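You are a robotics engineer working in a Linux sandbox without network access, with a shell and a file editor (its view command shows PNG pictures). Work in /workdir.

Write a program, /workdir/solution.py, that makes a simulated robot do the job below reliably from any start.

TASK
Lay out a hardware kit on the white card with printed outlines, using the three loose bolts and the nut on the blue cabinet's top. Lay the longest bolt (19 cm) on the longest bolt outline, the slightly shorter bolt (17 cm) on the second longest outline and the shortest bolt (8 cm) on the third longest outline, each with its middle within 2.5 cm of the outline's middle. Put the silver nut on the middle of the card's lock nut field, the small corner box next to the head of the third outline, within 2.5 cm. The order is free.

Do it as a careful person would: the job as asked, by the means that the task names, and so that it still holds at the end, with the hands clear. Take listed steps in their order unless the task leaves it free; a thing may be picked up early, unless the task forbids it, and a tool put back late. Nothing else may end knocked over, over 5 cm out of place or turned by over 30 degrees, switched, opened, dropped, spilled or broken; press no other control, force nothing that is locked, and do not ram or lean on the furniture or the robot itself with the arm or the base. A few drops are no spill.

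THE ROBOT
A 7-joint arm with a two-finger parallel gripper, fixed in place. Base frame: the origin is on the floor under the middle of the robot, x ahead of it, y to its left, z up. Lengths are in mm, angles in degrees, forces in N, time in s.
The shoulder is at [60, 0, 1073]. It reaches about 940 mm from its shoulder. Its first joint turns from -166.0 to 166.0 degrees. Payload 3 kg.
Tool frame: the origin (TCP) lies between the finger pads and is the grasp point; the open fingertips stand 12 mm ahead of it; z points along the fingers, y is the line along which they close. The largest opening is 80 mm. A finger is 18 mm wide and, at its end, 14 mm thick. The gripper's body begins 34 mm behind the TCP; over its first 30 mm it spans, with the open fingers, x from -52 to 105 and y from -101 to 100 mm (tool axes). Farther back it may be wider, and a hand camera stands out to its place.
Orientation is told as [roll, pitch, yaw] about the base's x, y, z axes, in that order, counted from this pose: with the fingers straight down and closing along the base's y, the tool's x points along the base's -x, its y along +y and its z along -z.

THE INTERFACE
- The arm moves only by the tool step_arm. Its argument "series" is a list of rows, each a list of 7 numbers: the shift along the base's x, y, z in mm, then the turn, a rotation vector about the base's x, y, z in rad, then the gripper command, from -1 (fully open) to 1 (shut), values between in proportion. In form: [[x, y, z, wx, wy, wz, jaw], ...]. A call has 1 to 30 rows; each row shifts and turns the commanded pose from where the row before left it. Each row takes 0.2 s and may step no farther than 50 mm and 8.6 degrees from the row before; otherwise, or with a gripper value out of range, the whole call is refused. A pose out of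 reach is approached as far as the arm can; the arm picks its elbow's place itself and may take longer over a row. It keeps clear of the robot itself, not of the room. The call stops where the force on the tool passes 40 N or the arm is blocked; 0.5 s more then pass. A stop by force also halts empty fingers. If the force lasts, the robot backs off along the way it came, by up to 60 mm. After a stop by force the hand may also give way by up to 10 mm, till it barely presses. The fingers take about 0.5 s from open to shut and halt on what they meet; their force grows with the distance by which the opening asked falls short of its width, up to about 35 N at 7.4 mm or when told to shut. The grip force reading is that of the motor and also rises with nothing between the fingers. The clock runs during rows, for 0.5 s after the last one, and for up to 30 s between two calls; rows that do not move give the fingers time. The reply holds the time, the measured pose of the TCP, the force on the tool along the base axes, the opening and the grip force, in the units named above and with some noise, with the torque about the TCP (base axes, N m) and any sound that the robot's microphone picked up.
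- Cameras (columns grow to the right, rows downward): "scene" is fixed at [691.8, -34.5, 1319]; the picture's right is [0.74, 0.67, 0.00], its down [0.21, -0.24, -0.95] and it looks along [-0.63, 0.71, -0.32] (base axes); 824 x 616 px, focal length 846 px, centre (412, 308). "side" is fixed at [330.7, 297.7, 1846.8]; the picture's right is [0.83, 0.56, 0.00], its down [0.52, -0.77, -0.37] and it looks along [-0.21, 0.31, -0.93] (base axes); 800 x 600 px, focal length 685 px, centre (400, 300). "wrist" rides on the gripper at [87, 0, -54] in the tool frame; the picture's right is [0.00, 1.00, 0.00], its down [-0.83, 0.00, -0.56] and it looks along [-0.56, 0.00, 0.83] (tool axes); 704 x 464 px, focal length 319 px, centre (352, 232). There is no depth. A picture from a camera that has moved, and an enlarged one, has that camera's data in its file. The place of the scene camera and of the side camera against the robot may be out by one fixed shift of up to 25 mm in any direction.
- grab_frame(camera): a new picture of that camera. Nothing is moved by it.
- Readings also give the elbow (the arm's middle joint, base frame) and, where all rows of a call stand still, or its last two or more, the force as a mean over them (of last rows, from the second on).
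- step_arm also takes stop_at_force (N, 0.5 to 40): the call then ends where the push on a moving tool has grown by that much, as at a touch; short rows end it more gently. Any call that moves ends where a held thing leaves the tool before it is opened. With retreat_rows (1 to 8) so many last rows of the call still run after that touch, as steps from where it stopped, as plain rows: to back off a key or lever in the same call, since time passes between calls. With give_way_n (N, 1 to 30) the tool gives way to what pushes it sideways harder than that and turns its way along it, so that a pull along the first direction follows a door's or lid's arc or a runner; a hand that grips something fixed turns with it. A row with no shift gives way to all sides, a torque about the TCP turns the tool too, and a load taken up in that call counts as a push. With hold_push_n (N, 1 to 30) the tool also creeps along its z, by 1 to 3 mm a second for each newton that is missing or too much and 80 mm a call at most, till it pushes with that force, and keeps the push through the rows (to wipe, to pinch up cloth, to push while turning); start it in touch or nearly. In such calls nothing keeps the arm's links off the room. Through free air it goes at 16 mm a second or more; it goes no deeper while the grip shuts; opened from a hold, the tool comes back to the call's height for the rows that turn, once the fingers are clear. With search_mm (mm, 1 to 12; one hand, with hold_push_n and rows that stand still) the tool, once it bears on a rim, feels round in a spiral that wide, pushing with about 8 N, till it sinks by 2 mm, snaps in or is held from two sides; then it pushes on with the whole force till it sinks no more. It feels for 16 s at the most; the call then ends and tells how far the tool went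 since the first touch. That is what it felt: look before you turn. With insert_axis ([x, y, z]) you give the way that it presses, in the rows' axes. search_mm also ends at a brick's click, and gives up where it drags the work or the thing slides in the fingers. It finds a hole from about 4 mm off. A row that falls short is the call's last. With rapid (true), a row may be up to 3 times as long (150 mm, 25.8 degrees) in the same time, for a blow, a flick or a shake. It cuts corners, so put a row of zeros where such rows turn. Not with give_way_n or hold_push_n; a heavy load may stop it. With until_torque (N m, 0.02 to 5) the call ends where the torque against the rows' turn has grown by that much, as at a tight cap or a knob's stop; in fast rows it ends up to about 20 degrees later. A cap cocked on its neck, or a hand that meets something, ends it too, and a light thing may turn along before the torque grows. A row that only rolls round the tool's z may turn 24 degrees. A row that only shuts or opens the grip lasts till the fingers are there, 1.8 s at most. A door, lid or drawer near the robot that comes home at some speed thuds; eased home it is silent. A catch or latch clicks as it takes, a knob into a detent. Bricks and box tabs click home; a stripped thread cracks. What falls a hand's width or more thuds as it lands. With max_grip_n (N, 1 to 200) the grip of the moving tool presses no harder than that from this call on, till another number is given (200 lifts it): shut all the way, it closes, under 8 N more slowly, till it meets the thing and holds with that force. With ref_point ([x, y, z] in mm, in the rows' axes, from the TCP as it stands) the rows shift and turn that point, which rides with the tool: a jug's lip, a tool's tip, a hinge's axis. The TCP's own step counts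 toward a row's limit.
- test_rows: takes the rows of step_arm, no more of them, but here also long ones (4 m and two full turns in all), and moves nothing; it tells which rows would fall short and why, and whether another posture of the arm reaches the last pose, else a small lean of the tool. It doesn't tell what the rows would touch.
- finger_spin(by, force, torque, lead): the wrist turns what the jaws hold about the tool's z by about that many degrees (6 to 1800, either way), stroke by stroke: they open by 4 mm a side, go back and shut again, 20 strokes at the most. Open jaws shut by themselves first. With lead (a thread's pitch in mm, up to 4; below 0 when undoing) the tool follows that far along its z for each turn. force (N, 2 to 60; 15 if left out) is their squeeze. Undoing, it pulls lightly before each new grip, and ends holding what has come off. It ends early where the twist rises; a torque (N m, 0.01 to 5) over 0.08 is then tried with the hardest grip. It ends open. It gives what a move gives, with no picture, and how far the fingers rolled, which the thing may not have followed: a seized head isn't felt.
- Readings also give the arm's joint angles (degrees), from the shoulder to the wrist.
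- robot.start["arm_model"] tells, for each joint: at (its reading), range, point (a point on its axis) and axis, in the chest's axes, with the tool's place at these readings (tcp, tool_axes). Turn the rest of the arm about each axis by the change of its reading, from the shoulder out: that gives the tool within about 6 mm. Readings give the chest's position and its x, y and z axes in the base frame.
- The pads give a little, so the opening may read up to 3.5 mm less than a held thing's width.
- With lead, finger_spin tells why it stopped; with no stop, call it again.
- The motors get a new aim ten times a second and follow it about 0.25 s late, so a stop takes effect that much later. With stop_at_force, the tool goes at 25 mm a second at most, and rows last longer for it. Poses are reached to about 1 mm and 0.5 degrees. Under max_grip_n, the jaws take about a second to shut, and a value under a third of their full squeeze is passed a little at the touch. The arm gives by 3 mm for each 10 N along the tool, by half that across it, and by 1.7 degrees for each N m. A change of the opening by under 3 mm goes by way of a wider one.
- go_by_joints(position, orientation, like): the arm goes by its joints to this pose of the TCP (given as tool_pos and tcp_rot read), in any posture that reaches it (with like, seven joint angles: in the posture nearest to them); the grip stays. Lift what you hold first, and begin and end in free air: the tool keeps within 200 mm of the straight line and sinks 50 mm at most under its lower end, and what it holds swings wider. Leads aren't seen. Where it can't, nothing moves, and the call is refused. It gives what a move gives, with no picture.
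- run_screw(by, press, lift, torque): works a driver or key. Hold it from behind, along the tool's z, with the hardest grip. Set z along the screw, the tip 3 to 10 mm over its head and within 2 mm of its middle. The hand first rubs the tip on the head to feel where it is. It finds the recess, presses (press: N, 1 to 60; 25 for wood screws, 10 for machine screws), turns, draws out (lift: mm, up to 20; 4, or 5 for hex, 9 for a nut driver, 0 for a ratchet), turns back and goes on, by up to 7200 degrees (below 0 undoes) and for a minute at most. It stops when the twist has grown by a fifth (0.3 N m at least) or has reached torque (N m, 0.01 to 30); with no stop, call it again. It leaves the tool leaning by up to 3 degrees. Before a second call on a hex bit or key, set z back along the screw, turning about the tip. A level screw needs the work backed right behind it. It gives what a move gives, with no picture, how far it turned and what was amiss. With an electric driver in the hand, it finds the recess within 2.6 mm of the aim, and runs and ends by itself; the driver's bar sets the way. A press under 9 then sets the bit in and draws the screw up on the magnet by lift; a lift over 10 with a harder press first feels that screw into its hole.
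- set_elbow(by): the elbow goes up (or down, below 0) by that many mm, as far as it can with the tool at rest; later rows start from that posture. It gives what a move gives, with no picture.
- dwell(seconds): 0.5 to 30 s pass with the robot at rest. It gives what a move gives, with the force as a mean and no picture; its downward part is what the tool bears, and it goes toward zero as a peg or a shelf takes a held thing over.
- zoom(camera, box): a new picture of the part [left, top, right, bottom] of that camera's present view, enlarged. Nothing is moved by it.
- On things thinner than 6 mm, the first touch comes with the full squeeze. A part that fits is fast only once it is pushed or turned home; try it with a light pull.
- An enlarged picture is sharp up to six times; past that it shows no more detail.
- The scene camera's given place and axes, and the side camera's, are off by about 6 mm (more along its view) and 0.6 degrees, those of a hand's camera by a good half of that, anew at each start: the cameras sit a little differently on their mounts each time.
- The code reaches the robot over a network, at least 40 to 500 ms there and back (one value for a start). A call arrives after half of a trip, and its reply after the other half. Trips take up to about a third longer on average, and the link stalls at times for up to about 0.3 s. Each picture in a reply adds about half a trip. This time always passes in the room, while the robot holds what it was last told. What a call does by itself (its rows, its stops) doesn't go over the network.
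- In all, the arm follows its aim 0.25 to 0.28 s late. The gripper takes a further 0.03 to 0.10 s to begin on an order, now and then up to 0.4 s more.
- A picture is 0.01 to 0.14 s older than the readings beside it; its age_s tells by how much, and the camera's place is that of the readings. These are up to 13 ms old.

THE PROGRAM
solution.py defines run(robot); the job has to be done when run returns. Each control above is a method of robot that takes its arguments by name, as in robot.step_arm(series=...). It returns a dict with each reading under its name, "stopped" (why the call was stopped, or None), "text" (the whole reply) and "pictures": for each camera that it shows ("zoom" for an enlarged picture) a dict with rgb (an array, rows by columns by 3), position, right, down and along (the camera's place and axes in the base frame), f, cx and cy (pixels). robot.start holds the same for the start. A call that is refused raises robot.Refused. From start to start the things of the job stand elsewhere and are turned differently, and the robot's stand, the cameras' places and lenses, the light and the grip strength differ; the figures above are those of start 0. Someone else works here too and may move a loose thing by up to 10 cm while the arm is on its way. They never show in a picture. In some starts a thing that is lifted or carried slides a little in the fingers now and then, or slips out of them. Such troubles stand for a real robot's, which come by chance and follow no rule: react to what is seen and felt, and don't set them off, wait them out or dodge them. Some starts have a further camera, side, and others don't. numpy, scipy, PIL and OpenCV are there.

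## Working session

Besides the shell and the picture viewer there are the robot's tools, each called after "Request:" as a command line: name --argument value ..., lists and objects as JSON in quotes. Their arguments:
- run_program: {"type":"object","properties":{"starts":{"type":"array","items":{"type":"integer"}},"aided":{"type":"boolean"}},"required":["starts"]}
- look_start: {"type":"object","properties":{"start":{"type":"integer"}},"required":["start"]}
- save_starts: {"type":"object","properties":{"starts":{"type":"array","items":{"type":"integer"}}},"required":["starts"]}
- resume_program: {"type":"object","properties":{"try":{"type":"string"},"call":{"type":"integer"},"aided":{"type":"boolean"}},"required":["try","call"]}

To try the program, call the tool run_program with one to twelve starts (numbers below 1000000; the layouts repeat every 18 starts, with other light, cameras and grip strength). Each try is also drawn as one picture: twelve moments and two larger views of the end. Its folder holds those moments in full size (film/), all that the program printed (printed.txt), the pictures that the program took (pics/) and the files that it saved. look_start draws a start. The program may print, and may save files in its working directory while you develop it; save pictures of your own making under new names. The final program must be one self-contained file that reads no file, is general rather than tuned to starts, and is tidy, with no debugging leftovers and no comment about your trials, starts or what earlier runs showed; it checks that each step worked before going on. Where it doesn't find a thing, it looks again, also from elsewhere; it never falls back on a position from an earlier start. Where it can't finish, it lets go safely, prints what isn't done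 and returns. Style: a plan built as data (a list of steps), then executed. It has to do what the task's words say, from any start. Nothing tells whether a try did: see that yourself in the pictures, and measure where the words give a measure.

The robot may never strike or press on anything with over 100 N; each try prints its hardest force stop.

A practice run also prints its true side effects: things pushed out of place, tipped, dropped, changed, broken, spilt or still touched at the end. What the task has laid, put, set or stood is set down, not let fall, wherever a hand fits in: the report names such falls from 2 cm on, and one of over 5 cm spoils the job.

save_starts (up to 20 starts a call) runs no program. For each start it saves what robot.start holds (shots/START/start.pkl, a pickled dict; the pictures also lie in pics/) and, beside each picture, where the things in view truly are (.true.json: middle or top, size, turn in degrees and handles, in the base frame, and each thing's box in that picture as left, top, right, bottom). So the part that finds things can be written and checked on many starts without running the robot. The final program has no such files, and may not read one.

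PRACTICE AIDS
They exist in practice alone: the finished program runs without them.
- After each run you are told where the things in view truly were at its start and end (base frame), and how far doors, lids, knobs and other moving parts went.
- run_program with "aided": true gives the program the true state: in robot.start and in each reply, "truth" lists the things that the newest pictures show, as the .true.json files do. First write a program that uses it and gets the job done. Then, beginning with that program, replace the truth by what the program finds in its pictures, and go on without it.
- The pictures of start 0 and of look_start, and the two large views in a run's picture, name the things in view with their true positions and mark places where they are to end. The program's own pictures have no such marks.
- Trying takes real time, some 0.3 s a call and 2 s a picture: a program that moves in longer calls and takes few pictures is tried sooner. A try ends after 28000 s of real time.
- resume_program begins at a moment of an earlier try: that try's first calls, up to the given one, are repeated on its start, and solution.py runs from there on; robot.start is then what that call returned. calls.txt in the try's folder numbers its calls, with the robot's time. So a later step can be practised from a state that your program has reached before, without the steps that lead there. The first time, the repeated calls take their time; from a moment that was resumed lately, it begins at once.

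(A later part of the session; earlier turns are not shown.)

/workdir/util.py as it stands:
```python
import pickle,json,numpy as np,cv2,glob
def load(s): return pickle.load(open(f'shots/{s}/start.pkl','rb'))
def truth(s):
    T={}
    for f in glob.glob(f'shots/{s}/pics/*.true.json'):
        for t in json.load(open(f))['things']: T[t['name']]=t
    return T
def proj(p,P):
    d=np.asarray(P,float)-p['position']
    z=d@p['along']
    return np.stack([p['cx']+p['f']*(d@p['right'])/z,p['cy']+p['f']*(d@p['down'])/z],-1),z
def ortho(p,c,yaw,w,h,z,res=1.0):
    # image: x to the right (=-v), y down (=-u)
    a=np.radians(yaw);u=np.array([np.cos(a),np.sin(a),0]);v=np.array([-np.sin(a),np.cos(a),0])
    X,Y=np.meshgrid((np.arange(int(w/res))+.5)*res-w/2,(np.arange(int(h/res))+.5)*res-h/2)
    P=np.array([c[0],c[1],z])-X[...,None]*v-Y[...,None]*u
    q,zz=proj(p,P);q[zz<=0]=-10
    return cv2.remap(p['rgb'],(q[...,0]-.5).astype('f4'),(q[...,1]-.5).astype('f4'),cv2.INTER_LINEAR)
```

View /workdir/o.png

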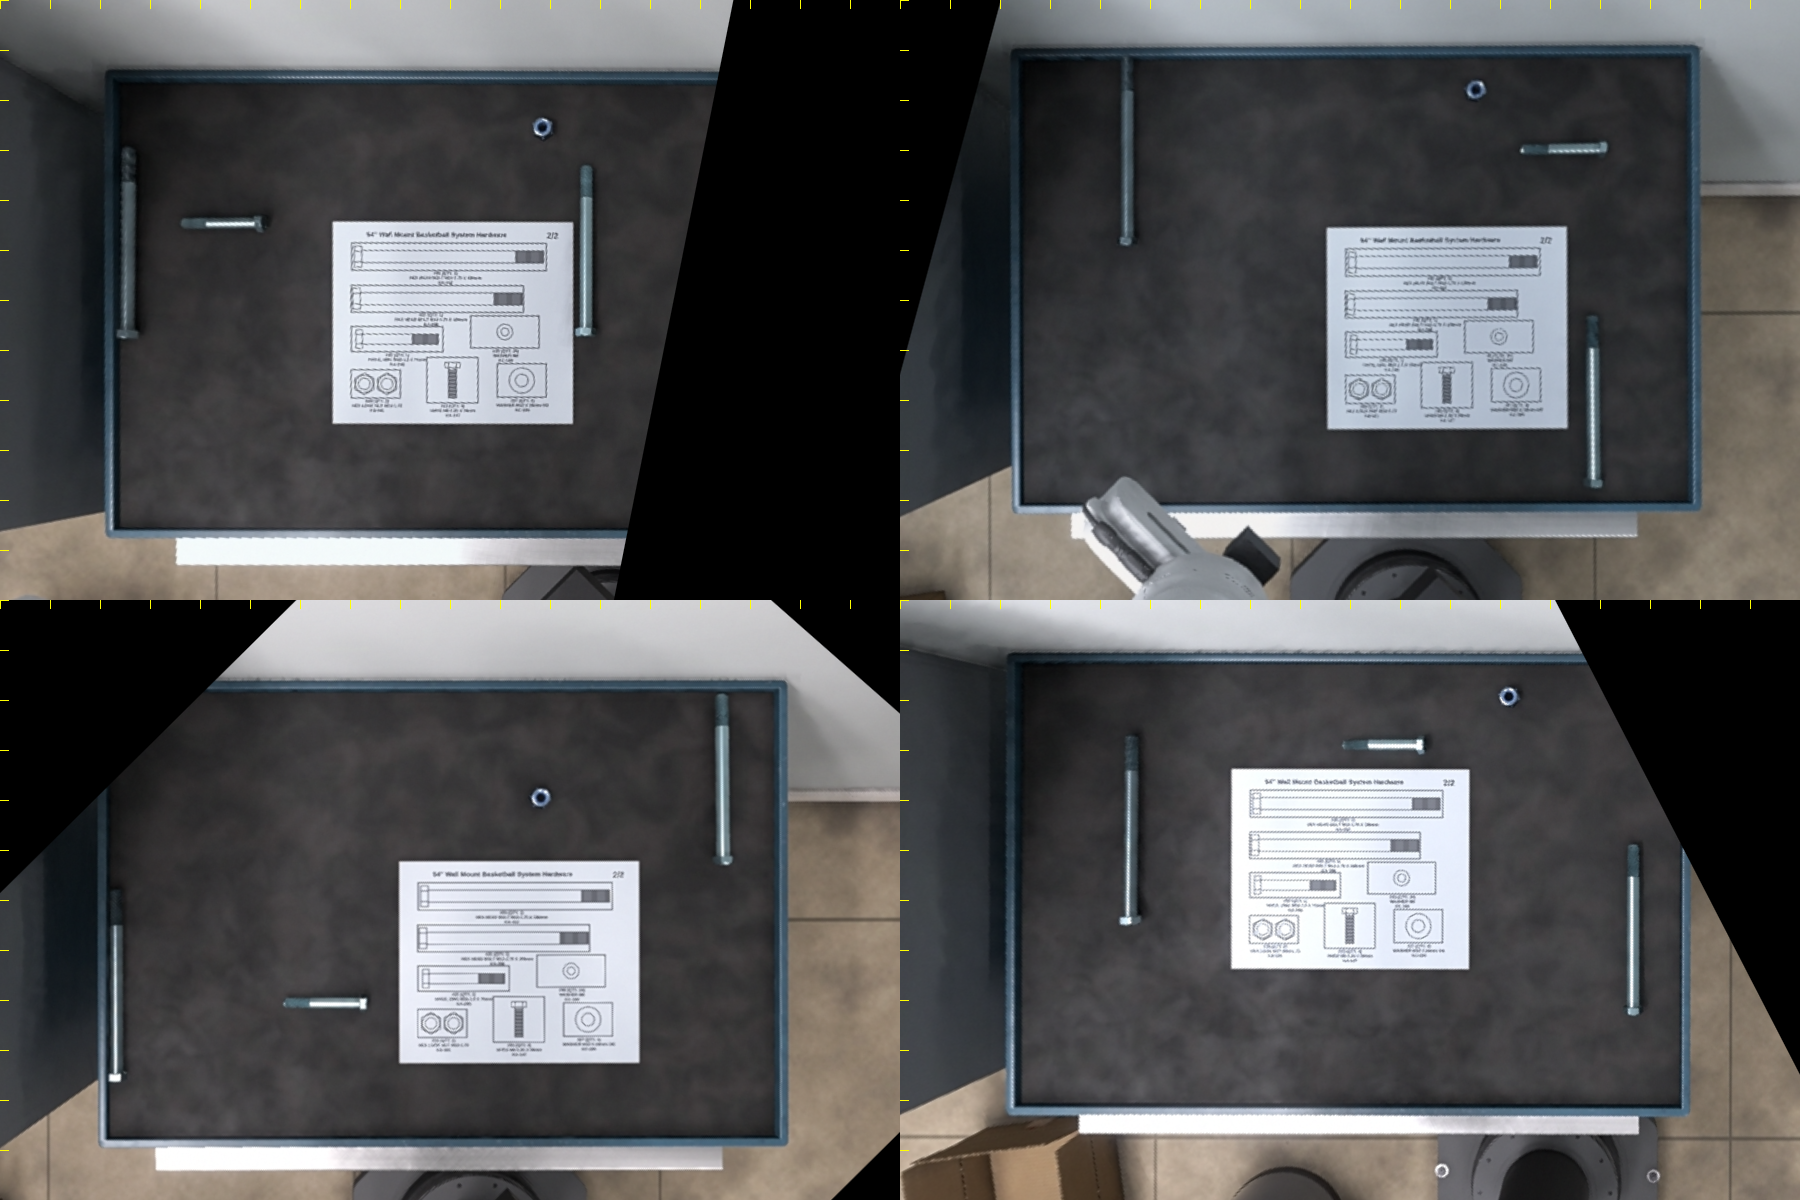

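```bash
cd /workdir; cat >> util.py <<'E'
def cabframe(s):
    t=truth(s)['top parts cabinet drawer'];yaw=np.degrees(np.arctan2(-t['axis'][1],-t['axis'][0]));a=np.radians(yaw)
    return np.array(t['centre'][:2]),yaw,np.array([np.cos(a),np.sin(a)]),np.array([-np.sin(a),np.cos(a)])
E
python3 -c "
from util import *
ims=[]
for s,cam in [(12,'wrist'),(5,'wrist'),(6,'wrist'),(9,'wrist'),(7,'side'),(3,'side')]:
    d=load(s);c,yaw,u,v=cabframe(s)
    im=ortho(d['pictures'][cam],c+100*u,yaw,1800,1200,0,res=3)
    for V in [343,-343,400]: cv2.line(im,(int(300-V/3),0),(int(300-V/3),400),(255,255,0))
    for U in [338,-129,400]: cv2.line(im,(0,int(200-(U-100)/3)),(600,int(200-(U-100)/3)),(255,255,0))
    ims.append(im)
cv2.imwrite('o.png',np.vstack([np.hstack(ims[:3]),np.hstack(ims[3:])])[...,::-1])
"
```

```text
(no output)
```

View /workdir/o.png

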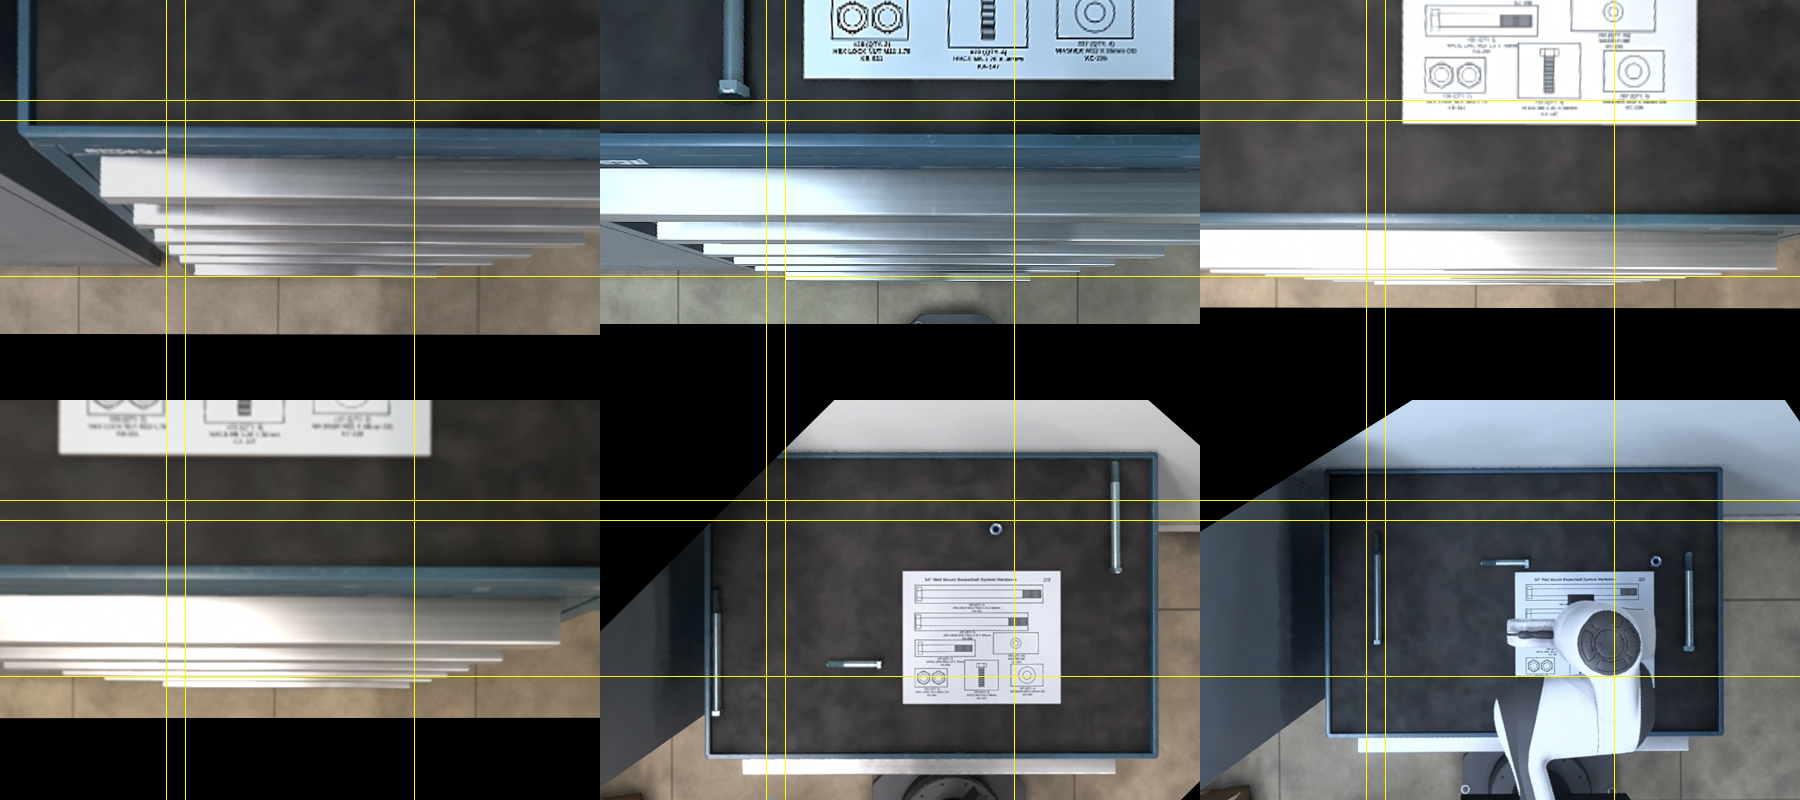

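```bash
cd /workdir; cat > mlib.py <<'E'
import numpy as np, pickle, time
from scipy.spatial.transform import Rotation as Rot
R0=np.diag([-1.,1.,-1.])
def rot_of(yaw,tilt=(0,0)):
    return Rot.from_rotvec([np.radians(tilt[0]),np.radians(tilt[1]),0]).as_matrix()@Rot.from_euler('z',yaw,degrees=True).as_matrix()@R0
def meas(r):
    return np.array(r['tool_pos'],float),Rot.from_euler('xyz',r['tcp_rot'],degrees=True).as_matrix()@R0
class Arm:
    def __init__(s,robot):
        s.r=robot;s.last=robot.start;s.w=80
    def go(s,p,R=None,w=None,step=45,settle=1,**k):
        p0,Ra=meas(s.last)
        if R is None:R=Ra
        if w is not None:s.w=w
        rv=Rot.from_matrix(R@Ra.T).as_rotvec();d=np.array(p)-p0
        n=int(max(1,np.ceil(np.linalg.norm(d)/step),np.ceil(np.degrees(np.linalg.norm(rv))/8)))
        rows=[[*(d/n),*(rv/n),1-s.w/40]]*n+[[0]*6+[1-s.w/40]]*settle
        while rows:
            s.last=s.r.step_arm(series=[[float(x) for x in r] for r in rows[:30]],**k);rows=rows[30:]
            if s.last['stopped']:break
        p1,Rb=meas(s.last)
        print('go',np.round(p,1),'err',(p1-p).round(1),np.degrees(Rot.from_matrix(Rb@R.T).as_rotvec()).round(1),s.last['stopped'],s.last['ft_force'],s.last['gripper_width'],s.last['joint angles'],list(s.last.get('pictures',{})),s.last['time'])
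        return s.last
E
cat mlib.py > solution.py; cat >> solution.py <<'E'
def run(robot):
    print(robot.start['truth'])
    A=Arm(robot)
    yaw=45;a=np.radians(yaw);u=np.array([np.cos(a),np.sin(a),0]);v=np.array([-np.sin(a),np.cos(a),0]);c=np.array([259,471,0.])
    P=lambda U,V,z:c+U*u+V*v+[0,0,z]
    out=[]
    def snap(tag):
        r=robot.grab_frame(camera='wrist');out.append((tag,r));print(tag,r['text'])
    r=A.go(P(-50,0,1270),rot_of(yaw));print(r['text']);snap('a')
    A.go(P(0,200,1100),rot_of(yaw));snap('b')
    A.go(P(40,260,1040),rot_of(yaw));snap('c')
    r=robot.zoom(camera='wrist',box=[352,0,704,232]);out.append(('z',r));print(r['text'],{k:v for k,v in r['pictures']['zoom'].items() if k!='rgb'})
    A.go(P(40,230,1040),rot_of(yaw+90),w=0);snap('d')
    for U,V in [(40,230),(-60,-130),(-124,230),(200,339)]:
        A.go(P(U,V,1040),rot_of(yaw+90))
        A.go(P(U,V,995),rot_of(yaw+90))
        r=A.go(P(U,V,966),rot_of(yaw+90),step=1,settle=0,stop_at_force=3);print(r['text'])
        A.go(P(U,V,1040),rot_of(yaw+90))
    pickle.dump(out,open('probe.pkl','wb'))
E
```

```text
(no output)
```

Request:
run_program --starts '[7]' --aided true

```text
start 7: the program ran to its end; ended at 58 s after 28 calls; force stops 0; side effects: none; picture: runs/002_start7/film.png
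truly, at the start (base frame, mm): counted extra long bolt middle [54.0, 721.0, 968.0], turned 45.0 degrees; next card extra long bolt field top [394.0, 504.0, 963.0], turned -45.0 degrees; counted long bolt middle [620.0, 441.0, 968.0], turned 45.0 degrees; next card long bolt field top [357.0, 483.0, 963.0], turned -45.0 degrees; spare medium bolt middle [187.0, 563.0, 967.0], turned 135.0 degrees; next card medium bolt field top [300.0, 483.0, 963.0], turned -45.0 degrees; counted lock nut middle [480.0, 556.0, 966.0], turned -176.0 degrees; next card lock nut field top [254.0, 466.0, 963.0], turned -45.0 degrees; next kit card middle [351.0, 455.0, 961.0], turned -45.0 degrees; top parts cabinet drawer middle [259.0, 471.0, 863.0], slid to 0.0 (shut 0.0, open 375.0)
truly, at the end (base frame, mm): counted extra long bolt middle [54.0, 721.0, 968.0], turned 45.0 degrees; next card extra long bolt field top [394.0, 504.0, 963.0], turned -45.0 degrees; counted long bolt middle [620.0, 441.0, 968.0], turned 45.0 degrees; next card long bolt field top [356.0, 483.0, 963.0], turned -45.0 degrees; spare medium bolt middle [187.0, 563.0, 967.0], turned 135.0 degrees; next card medium bolt field top [300.0, 482.0, 963.0], turned -45.0 degrees; counted lock nut middle [480.0, 556.0, 966.0], turned -176.0 degrees; next card lock nut field top [253.0, 466.0, 963.0], turned -45.0 degrees; top parts cabinet drawer middle [259.0, 471.0, 863.0], slid to 0.0 (shut 0.0, open 375.0); next kit card middle [350.0, 455.0, 961.0], turned -45.0 degrees
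truly, parts that move: top parts cabinet drawer slides from 0 (shut) to 375 (open) mm: 0 at the start, 0 to 0 on the way, 0 at the end
[ 308.5  336.6 1040. ] err [ 0.1  0.9 -0.1] [-0.1  0.1  0.1] None [0.2, 0.2, 0.8] 0.1 [41.3, -20.5, 11.9, 144.7, 5.1, 55.6, -85.5] [] 30.7
go [   8.7  546.  1040. ] err [ 0.1  0.7 -1.4] [-0.1  0.1  0.1] None [0.3, -0.1, 0.2] 0.1 [55.8, 2.8, 39.9, 120.8, -2.1, 57.1, -38.3] [] 33.4
go [  8.7 546.  995. ] err [ 0.  -1.  -0.1] [ 0.1 -0.3  0.1] None [0.0, 0.3, 0.4] 0.1 [56.3, 6.4, 39.8, 124.2, -5.6, 50.8, -35.7] [] 34.5
go [  8.7 546.  966. ] err [ 0.2 -1.8 16.3] [ 0.1 -0.2  0.1] stopped in row 18: the force on the tool changed by as much as was asked; the commanded pose now lies on the row's line, as far along as the tool got [-0.8, 0.3, -0.6] 0.1 [56.4, 7.6, 39.6, 125.1, -6.7, 49.1, -35.0] [] 38.8
time: 38.8
tool_pos: [8.9, 544.2, 982.3]
tcp_rot: [-0.2, 0.1, 135.1]
ft_force: [-0.8, 0.3, -0.6]
torque: [0.04, 0.03, 0.03]
gripper_width: 0.1
grasp_force: 33.8
joint angles: [56.4, 7.6, 39.6, 125.1, -6.7, 49.1, -35.0]
elbow: [76.9, 116.0, 1379.1]
joints allow a turn about the tool's z of: [150.0, -210.0]
chest position: [-0.0, 0.1, 1072.9]
chest axes: [[1.0, 0.0, 0.0], [0.0, 1.0, 0.0], [0.0, 0.0, 1.0]]
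stopped in row 18: the force on the tool changed by as much as was asked; the commanded pose now lies on the row's line, as far along as the tool got
go [   8.7  546.  1040. ] err [-0.2  1.3  0.9] [-0.1  0.2  0. ] None [0.2, 0.3, -0.3] 0.1 [55.3, 2.7, 40.4, 120.6, -1.9, 57.4, -38.3] [] 40.1
go [ 160.7  852.1 1040. ] err [-32.7 -68.4  -1.4] [0.2 0.2 0. ] None [0.7, -0.4, 0.3] 0.1 [76.9, 61.8, 27.6, 29.1, -24.0, 91.6, -45.1] [] 42.8
go [160.7 852.1 995. ] err [-32.3 -68.1  42.9] [0.2 0.2 0. ] None [0.2, -0.2, 0.1] 0.1 [77.0, 62.2, 27.4, 28.4, -23.9, 91.9, -45.3] [] 43.9
go [160.7 852.1 966. ] err [-21.8 -56.9  39.3] [ 1.3 -0.1 -0. ] None [0.1, -0.2, -0.9] 0.1 [84.2, 65.1, 0.3, 25.5, -0.2, 88.0, -50.6] [] 56.7
time: 56.7
tool_pos: [138.9, 795.2, 1005.3]
tcp_rot: [-1.0, -0.9, 135.0]
ft_force: [0.1, -0.2, -0.9]
torque: [-0.03, 0.02, 0.0]
gripper_width: 0.1
grasp_force: 34.4
joint angles: [84.2, 65.1, 0.3, 25.5, -0.2, 88.0, -50.6]
elbow: [92.4, 318.7, 1133.3]
out of reach, approached as far as the arm can: row 13 (row 13: the arm is stretched; short by 3.0 mm and 0.0 degrees)
joints allow a turn about the tool's z of: [170.0, -160.0]
chest position: [-0.0, 0.1, 1072.9]
chest axes: [[1.0, 0.0, 0.0], [0.0, 1.0, 0.0], [0.0, 0.0, 1.0]]
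go [ 160.7  852.1 1040. ] err [-21.9 -56.9 -34.7] [ 1.3 -0.1 -0. ] None [0.4, 0.3, 0.0] 0.1 [84.2, 65.0, 0.3, 25.5, -0.2, 88.0, -50.6] [] 57.6
```

```bash
cd /workdir; ls runs/002_start7 runs/002_start7/*/; cut -c1-330 runs/002_start7/printed.txt | grep -v -E '^(chest|time|elbow|torque|grasp|gripper|joint|tcp_rot)' | head -50; cat runs/002_start7/calls.txt | cut -c1-150| head -8
```

```text
runs/002_start7:
calls.txt
film
film.png
pics
printed.txt
probe.pkl
solution.py

runs/002_start7/film/:
00_0s.png
01_7s.png
02_12s.png
03_19s.png
04_24s.png
05_29s.png
06_29s.png
07_35s.png
08_40s.png
09_46s.png
10_53s.png
11_58s.png

runs/002_start7/pics/:
000_scene.json
000_scene.png
000_side.json
000_side.png
000_wrist.json
000_wrist.png
002_wrist.json
002_wrist.png
004_wrist.json
004_wrist.png
007_wrist.json
007_wrist.png
008_zoom.json
008_zoom.png
010_wrist.json
010_wrist.png
[{'name': 'counted extra long bolt', 'centre': [54.0, 721.0, 968.0], 'size': [188.0, 21.0, 18.0], 'yaw': 45.0, 'tilt': 1, 'foot_top_z': [957.0, 978.0]}, {'name': 'next card extra long bolt field', 'top': [394.0, 504.0, 963.0], 'size': [193.0, 28.0], 'yaw': -45.0}, {'name': 'counted long bolt', 'centre': [620.0, 441.0, 968.0], 's
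go [ 223.6  435.6 1270. ] err [ 0.3  1.  -0.1] [-0.1 -0.   0. ] None [0.0, 0.2, 0.5] 80.0 [63.9, -15.8, 4.6, 106.5, 1.2, 89.4, 23.3] [] 2.1
tool_pos: [223.9, 436.6, 1269.9]
ft_force: [0.0, 0.2, 0.5]
a taken
go [ 117.6  612.4 1100. ] err [-1.   0.4 -0.3] [ 0.1  0.1 -0. ] None [-0.2, -0.2, -0.4] 80.0 [70.2, 11.0, 15.7, 100.6, -3.1, 68.8, 41.8] [] 4.7
b taken
go [ 103.4  683.1 1040. ] err [-0.5 -0.7  0.1] [ 0.1  0.1 -0. ] None [-0.4, -0.4, 0.1] 80.0 [76.3, 25.9, 12.3, 87.8, -5.7, 66.8, 44.7] [] 6.5
c taken
2.00 times; it has an f, cx and cy of its own {'position': array([  41.8,  621. , 1093.9]), 'right': array([-0.705 ,  0.7092,  0.003 ]), 'down': array([0.5876, 0.5816, 0.5625]), 'along': array([ 0.3972,  0.3984, -0.8268]), 'f': 638.3, 'cx': 0.0, 'cy': 464.0, 'age_s': 0.099}
go [ 124.6  661.9 1040. ] err [ 2.1 -1.1 -0.2] [-0.1  0.1 -0.2] None [0.1, -0.8, -0.4] 0.1 [62.5, 23.8, 25.8, 93.2, -11.0, 65.6, -43.9] [] 10.4
d taken
go [ 124.6  661.9 1040. ] err [-1.1  0.2 -0.3] [ 0.4 -0.2  0.3] None [-0.1, 0.1, 0.7] 0.1 [62.7, 23.7, 25.8, 93.5, -11.4, 65.0, -43.8] [] 11.9
go [124.6 661.9 995. ] err [0.2 1.2 0.1] [ 0.   0.1 -0.3] None [-0.4, 0.2, 0.3] 0.1 [62.8, 26.6, 25.3, 95.9, -12.5, 60.4, -42.8] [] 13.0
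go [124.6 661.9 966. ] err [-0.2  0.5  6.2] [-0.1  0.2  0.3] stopped in row 26: the force on the tool changed by as much as was asked; the commanded pose now lies on the row's line, as far along as the tool got [0.2, -0.3, 1.0] 0.1 [62.8, 28.0, 25.1, 97.3, -13.4, 57.7, -42.7] [] 18.9
tool_pos: [124.4, 662.4, 972.2]
ft_force: [0.2, -0.3, 1.0]
stopped in row 26: the force on the tool changed by as much as was asked; the commanded pose now lies on the row's line, as far along as the tool got
go [ 124.6  661.9 1040. ] err [-0.1 -0.1  1.6] [-0.1 -0.1 -0.1] None [0.5, 0.0, 0.2] 0.1 [62.2, 24.0, 26.5, 92.8, -11.6, 66.1, -43.5] [] 20.2
go [ 308.5  336.6 1040. ] err [-1.5 -0.3 -1.7] [ 0.2 -0.1  0.1] None [0.7, 0.0, 0.3] 0.1 [41.5, -20.9, 11.9, 145.4, 5.2, 55.0, -85.6] [] 22.9
go [308.5 336.6 995. ] err [-0.4  0.9 -0.5] [-0.1  0.1 -0.5] None [-0.7, 1.0, -0.6] 0.1 [41.2, -16.4, 12.6, 148.3, 4.8, 47.9, -84.5] [] 24.1
go [308.5 336.6 966. ] err [1.3 0.3 9.1] [-0.1  0.1  0.1] stopped in row 23: the force on the tool changed by as much as was asked; the commanded pose now lies on the row's line, as far along as the tool got [0.6, -0.1, 0.9] 0.1 [41.0, -14.1, 12.7, 149.5, 4.4, 44.5, -85.0] [] 29.4
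tool_pos: [309.8, 336.9, 975.1]
ft_force: [0.6, -0.1, 0.9]
stopped in row 23: the force on the tool changed by as much as was asked; the commanded pose now lies on the row's line, as far along as the tool got
go [ 308.5  336.6 1040. ] err [ 0.1  0.9 -0.1] [-0.1  0.1  0.1] None [0.2, 0.2, 0.8] 0.1 [41.3, -20.5, 11.9, 144.7, 5.1, 55.6, -85.5] [] 30.7
go [   8.7  546.  1040. ] err [ 0.1  0.7 -1.4] [-0.1  0.1  0.1] None [0.3, -0.1, 0.2] 0.1 [55.8, 2.8, 39.9, 120.8, -2.1, 57.1, -38.3] [] 33.4
go [  8.7 546.  995. ] err [ 0.  -1.  -0.1] [ 0.1 -0.3  0.1] None [0.0, 0.3, 0.4] 0.1 [56.3, 6.4, 39.8, 124.2, -5.6, 50.8, -35.7] [] 34.5
go [  8.7 546.  966. ] err [ 0.2 -1.8 16.3] [ 0.1 -0.2  0.1] stopped in row 18: the force on the tool changed by as much as was asked; the commanded pose now lies on the row's line, as far along as the tool got [-0.8, 0.3, -0.6] 0.1 [56.4, 7.6, 39.6, 125.1, -6.7, 49.1, -35.0] [] 38.8
tool_pos: [8.9, 544.2, 982.3]
ft_force: [-0.8, 0.3, -0.6]
stopped in row 18: the force on the tool changed by as much as was asked; the commanded pose now lies on the row's line, as far along as the tool got
go [   8.7  546.  1040. ] err [-0.2  1.3  0.9] [-0.1  0.2  0. ] None [0.2, 0.3, -0.3] 0.1 [55.3, 2.7, 40.4, 120.6, -1.9, 57.4, -38.3] [] 40.1
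go [ 160.7  852.1 1040. ] err [-32.7 -68.4  -1.4] [0.2 0.2 0. ] None [0.7, -0.4, 0.3] 0.1 [76.9, 61.8, 27.6, 29.1, -24.0, 91.6, -45.1] [] 42.8
go [160.7 852.1 995. ] err [-32.3 -68.1  42.9] [0.2 0.2 0. ] None [0.2, -0.2, 0.1] 0.1 [77.0, 62.2, 27.4, 28.4, -23.9, 91.9, -45.3] [] 43.9
go [160.7 852.1 966. ] err [-21.8 -56.9  39.3] [ 1.3 -0.1 -0. ] None [0.1, -0.2, -0.9] 0.1 [84.2, 65.1, 0.3, 25.5, -0.2, 88.0, -50.6] [] 56.7
tool_pos: [138.9, 795.2, 1005.3]
ft_force: [0.1, -0.2, -0.9]
out of reach, approached as far as the arm can: row 13 (row 13: the arm is stretched; short by 3.0 mm and 0.0 degrees)
go [ 160.7  852.1 1040. ] err [-21.9 -56.9 -34.7] [ 1.3 -0.1 -0. ] None [0.4, 0.3, 0.0] 0.1 [84.2, 65.0, 0.3, 25.5, -0.2, 88.0, -50.6] [] 57.6
1 2.1 s step_arm
2 2.3 s grab_frame
3 4.7 s step_arm
4 4.8 s grab_frame
5 6.5 s step_arm
6 6.7 s grab_frame
7 7.0 s zoom
8 10.4 s step_arm
```

```bash
cd /workdir; python3 -c "
import cv2,numpy as np
P='runs/002_start7/pics/'
ims=[cv2.resize(cv2.imread(P+n),(704,464)) for n in ['002_wrist.png','004_wrist.png','007_wrist.png','008_zoom.png']]
print(cv2.imread(P+'008_zoom.png').shape)
cv2.imwrite('o.png',np.vstack([np.hstack(ims[:2]),np.hstack(ims[2:])]))
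"
```

```text
(464, 704, 3)
```

View /workdir/o.png

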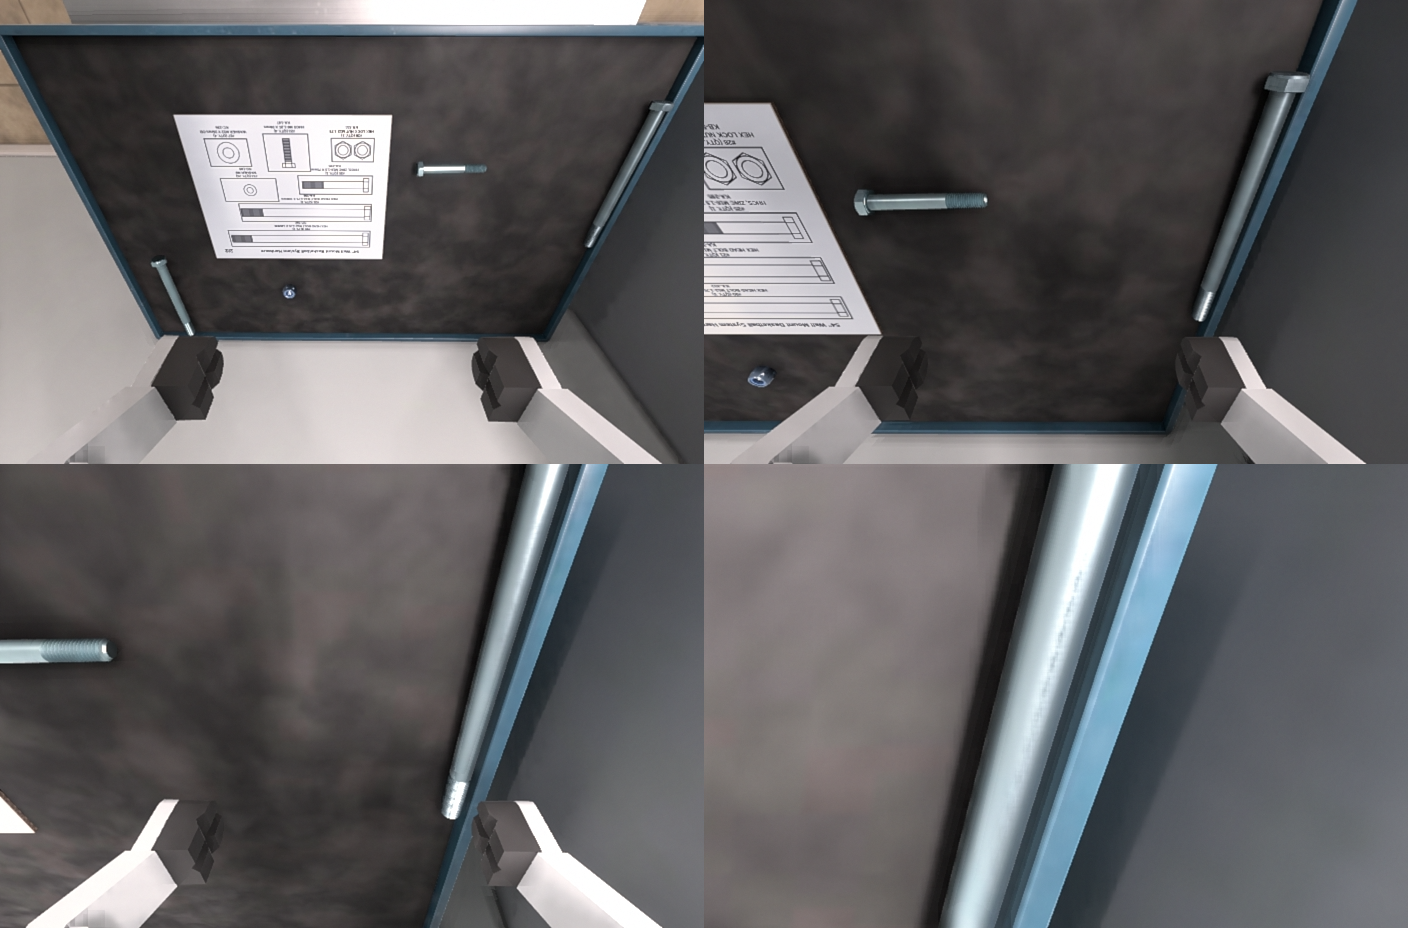

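View /workdir/runs/002_start7/film.png

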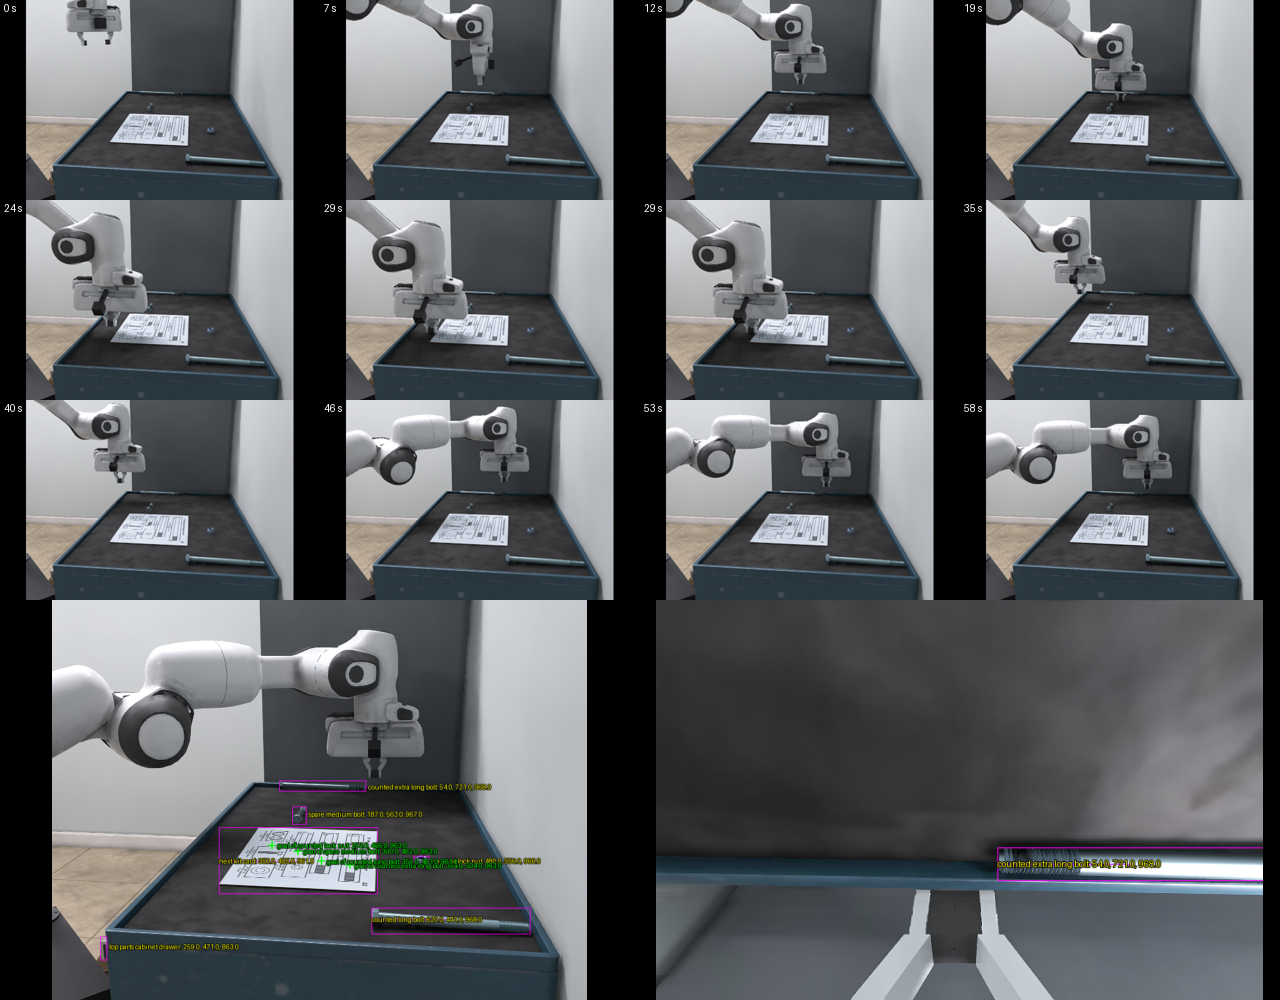

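```bash
cd /workdir; cat > mlib.py <<'E'
import numpy as np, pickle, time
from scipy.spatial.transform import Rotation as Rot
R0=np.diag([-1.,1.,-1.])
def rot_of(yaw,pitch=0,roll=0):
    return Rot.from_euler('xyz',[roll,pitch,yaw],degrees=True).as_matrix()@R0
def meas(r):
    return np.array(r['tool_pos'],float),Rot.from_euler('xyz',r['tcp_rot'],degrees=True).as_matrix()@R0
class Arm:
    def __init__(s,robot):
        s.r=robot;s.last=robot.start;s.w=robot.start['gripper_width'];s.p,s.R=meas(s.last)
    def go(s,p,R=None,w=None,step=45,settle=1,tag=None,**k):
        p0,Ra=s.p,s.R;p=np.array(p,float)
        if R is None:R=Ra
        if w is not None:s.w=w
        rv=Rot.from_matrix(R@Ra.T).as_rotvec();d=p-p0
        n=int(max(1,np.ceil(np.linalg.norm(d)/step),np.ceil(np.degrees(np.linalg.norm(rv))/8)))
        j=float(np.clip(1-s.w/40,-1,1))
        rows=[[*(d/n),*(rv/n),j]]*n+[[0]*6+[j]]*settle
        s.p,s.R=p,R
        while rows:
            s.last=s.r.step_arm(series=[[float(x) for x in r] for r in rows[:30]],**k);rows=rows[30:]
            if s.last['stopped'] or 'out of reach' in s.last['text']:
                s.p,s.R=meas(s.last);break
        p1,Rb=meas(s.last)
        if tag or np.linalg.norm(p1-p)>4: print(tag,p1,s.last['tcp_rot'],'err',(p1-p).round(1),(s.last['stopped'] or '')[:30],s.last['ft_force'],s.last['torque'],s.last['gripper_width'],s.last['time'])
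        return s.last
E
cat mlib.py > solution.py; cat >> solution.py <<'E'
def run(robot):
    A=Arm(robot);out=[]
    def probe(tag,p,R,d,w=None):
        p=np.array(p,float);d=np.array(d,float)
        A.go(p,R,w)
        r=A.go(p+d,step=1,settle=0,stop_at_force=2,tag=tag)
        A.go(p)
    A.go([600,0,1100],rot_of(0),w=24)
    probe('wall -x',[735,0,1100],rot_of(0),[50,0,0])
    probe('wall -x pitch-20',[760,0,1100],rot_of(0,-20),[55,0,0])
    A.go([660,0,1100],rot_of(0));A.go([650,0,1100],rot_of(90))
    probe('wall yaw90',[690,0,1100],rot_of(90),[45,0,0])
    probe('wall yaw90 roll-10',[700,0,1100],rot_of(90,0,-10),[45,0,0])
    A.go([650,0,1100],rot_of(90));A.go([650,0,1100],rot_of(0));A.go([650,0,1100],rot_of(-90))
    probe('wall yaw-90',[690,0,1100],rot_of(-90),[45,0,0])
    A.go([600,0,1100],rot_of(-90));A.go([500,300,1100],rot_of(0))
    probe('tall yaw0',[500,380,1100],rot_of(0),[0,60,0])
    A.go([500,300,1100],rot_of(0));A.go([500,300,1100],rot_of(90))
    probe('tall yaw90',[500,410,1100],rot_of(90),[0,70,0])
    A.go([450,250,1100],rot_of(0))
    for pi,ro,w in [(0,0,24),(-15,0,24),(-25,0,24),(0,10,24),(0,10,10),(0,-16,24)]:
        probe(f'mat {pi} {ro} {w}',[480,230,995],rot_of(0,pi,ro),[0,0,-28],w)
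    A.go([450,250,1100],rot_of(0),w=80)
    for yaw in (0,90):
        A.go([450,200,1050],rot_of(yaw+55),settle=2)
        r=robot.grab_frame(camera='scene');p=r['pictures']['scene']
        d=np.array([450,200,1140])-p['position'];x=p['cx']+p['f']*(d@p['right'])/(d@p['along']);y=p['cy']+p['f']*(d@p['down'])/(d@p['along'])
        r=robot.zoom(camera='scene',box=[int(x-160),int(max(0,y-120)),int(x+160),int(max(0,y-120)+240)]);out.append(r)
    pickle.dump(out,open('probe.pkl','wb'))
E
```

```text
(no output)
```

Request:
run_program --starts '[3]' --aided true

```text
start 3: the program ran to its end; ended at 134 s after 59 calls; force stops 0; side effects: none; picture: runs/003_start3/film.png
truly, at the start (base frame, mm): counted extra long bolt middle [592.0, 350.0, 968.0], turned 0.0 degrees; next card extra long bolt field top [585.0, 0.0, 963.0], turned -90.0 degrees; counted long bolt middle [568.0, -182.0, 968.0], turned 0.0 degrees; next card long bolt field top [544.0, 11.0, 963.0], turned -90.0 degrees; spare medium bolt middle [636.0, 132.0, 967.0], turned 90.0 degrees; next card medium bolt field top [504.0, 51.0, 963.0], turned -90.0 degrees; counted lock nut middle [637.0, -125.0, 966.0], turned -108.0 degrees; next card lock nut field top [459.0, 72.0, 963.0], turned -90.0 degrees; next kit card middle [520.0, -4.0, 961.0], turned -90.0 degrees; top parts cabinet drawer middle [466.0, 100.0, 863.0], slid to 0.0 (shut 0.0, open 375.0); second parts cabinet drawer middle [466.0, 100.0, 755.0], slid to 0.0 (shut 0.0, open 375.0)
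truly, at the end (base frame, mm): counted extra long bolt middle [592.0, 350.0, 968.0], turned 0.0 degrees; next card extra long bolt field top [585.0, 0.0, 963.0], turned -90.0 degrees; counted long bolt middle [568.0, -182.0, 968.0], turned 0.0 degrees; next card long bolt field top [544.0, 11.0, 963.0], turned -90.0 degrees; spare medium bolt middle [636.0, 132.0, 967.0], turned 90.0 degrees; next card medium bolt field top [504.0, 51.0, 963.0], turned -90.0 degrees; counted lock nut middle [637.0, -125.0, 966.0], turned -108.0 degrees; next card lock nut field top [459.0, 72.0, 963.0], turned -90.0 degrees; top parts cabinet drawer middle [466.0, 100.0, 863.0], slid to 0.0 (shut 0.0, open 375.0); next kit card middle [520.0, -4.0, 961.0], turned -90.0 degrees; second parts cabinet drawer middle [466.0, 100.0, 755.0], slid to 0.0 (shut 0.0, open 375.0); third parts cabinet drawer middle [466.0, 100.0, 647.0], slid to 0.0 (shut 0.0, open 375.0)
truly, parts that move: top parts cabinet drawer slides from 0 (shut) to 375 (open) mm: 0 at the start, 0 to 0 on the way, 0 at the end; second parts cabinet drawer slides from 0 (shut) to 375 (open) mm: 0 at the start, 0 to 0 on the way, 0 at the end; right store cupboard door turns from 0 (shut) to 105 (open) degrees: 0 at the start, 0 to 0 on the way, 0 at the end; third parts cabinet drawer slides from 0 (shut) to 375 (open) mm: 0 at the start, 0 to 0 on the way, 0 at the end
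wall -x [7.4810e+02 9.0000e-01 1.0997e+03] [0.0, -0.1, 0.0] err [-36.9   0.9  -0.3] stopped in row 15: the force o [-0.4, -0.7, 0.6] [-0.02, -0.01, 0.02] 23.4 6.7
wall -x pitch-20 [ 7.6630e+02 -7.0000e-01  1.1013e+03] [-0.1, -19.8, 0.0] err [-48.7  -0.7   1.3] stopped in row 8: the force on [-1.0, -0.5, -0.4] [-0.01, -0.03, 0.02] 23.4 11.6
wall yaw90 [6.9950e+02 5.0000e-01 1.0995e+03] [-0.2, 0.0, 89.9] err [-35.5   0.5  -0.5] stopped in row 11: the force o [-1.3, 0.2, 1.9] [0.02, -0.1, 0.01] 23.4 21.5
wall yaw90 roll-10 [ 7.083e+02 -6.000e-01  1.100e+03] [-9.7, -0.2, 89.9] err [-36.7  -0.6   0. ] stopped in row 10: the force o [0.5, 0.0, 0.3] [0.04, -0.01, 0.03] 23.4 26.6
wall yaw-90 [ 6.9620e+02 -9.0000e-01  1.0993e+03] [0.1, -0.1, -89.8] err [-38.8  -0.9  -0.7] stopped in row 9: the force on [1.5, 0.1, -0.2] [0.0, -0.01, 0.02] 23.4 39.2
tall yaw0 [ 500.3  416.4 1100.2] [0.1, 0.3, -0.1] err [  0.3 -23.6   0.2] stopped in row 7: the force on [0.2, -0.8, 0.3] [0.03, -0.01, 0.01] 23.4 55.1
tall yaw90 [ 499.8  468.2 1099.8] [0.1, -0.2, 90.0] err [ -0.2 -11.8  -0.2] stopped in row 30: the force o [-0.5, -0.9, 0.3] [0.04, 0.03, -0.01] 23.4 75.6
mat 0 0 24 [479.4 229.8 972.4] [-0.2, 0.1, 0.3] err [-0.6 -0.2  5.4] stopped in row 26: the force o [0.1, -0.2, 0.0] [0.01, -0.01, -0.01] 23.4 87.5
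mat -15 0 24 [480.6 230.7 974.1] [-0.2, -14.9, -0.4] err [0.6 0.7 7.1] stopped in row 23: the force o [-0.5, 0.5, 0.0] [-0.02, 0.01, 0.01] 23.4 95.2
mat -25 0 24 [480.4 229.4 975. ] [0.3, -24.9, 0.3] err [ 0.4 -0.6  8. ] stopped in row 22: the force o [-0.3, 0.4, 0.1] [0.01, -0.01, -0.02] 23.4 102.8
mat 0 10 24 [479.6 230.3 976.7] [9.7, -0.2, 0.0] err [-0.4  0.3  9.7] stopped in row 21: the force o [-0.2, 0.1, 0.2] [-0.04, 0.01, 0.01] 23.4 110.3
mat 0 10 10 [479.9 230.  975.4] [10.1, 0.2, 0.0] err [-0.1  0.   8.4] stopped in row 21: the force o [0.3, -0.3, 0.2] [0.02, -0.03, 0.03] 9.2 117.5
mat 0 -16 24 [480.5 230.1 979.1] [-15.9, 0.1, -0.2] err [ 0.5  0.1 12.1] stopped in row 18: the force o [-0.3, 1.8, 1.4] [0.01, -0.03, 0.03] 24.2 124.7
```

```bash
cd /workdir; python3 -c "
from util import *
d=pickle.load(open('runs/002_start7/probe.pkl','rb'))
# card print, averaged over the saved wrist/side views, in card coordinates
ims=[]
for s,cam in [(3,'wrist'),(10,'wrist'),(11,'wrist')]:
    T=truth(s);t=T['next kit card'];p=load(s)['pictures'][cam]
    im=ortho(p,t['centre'],t['yaw']+90,260,220,963,res=1/2.4);ims.append(im)
z=pickle.load(open('runs/003_start3/probe.pkl','rb'))
row2=np.hstack([cv2.resize(r['pictures']['zoom']['rgb'],(624,468)) for r in z]+[np.zeros((468,624,3),np.uint8)])
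cv2.imwrite('o.png',np.vstack([np.hstack(ims),row2])[...,::-1])
"
```

```text
(no output)
```

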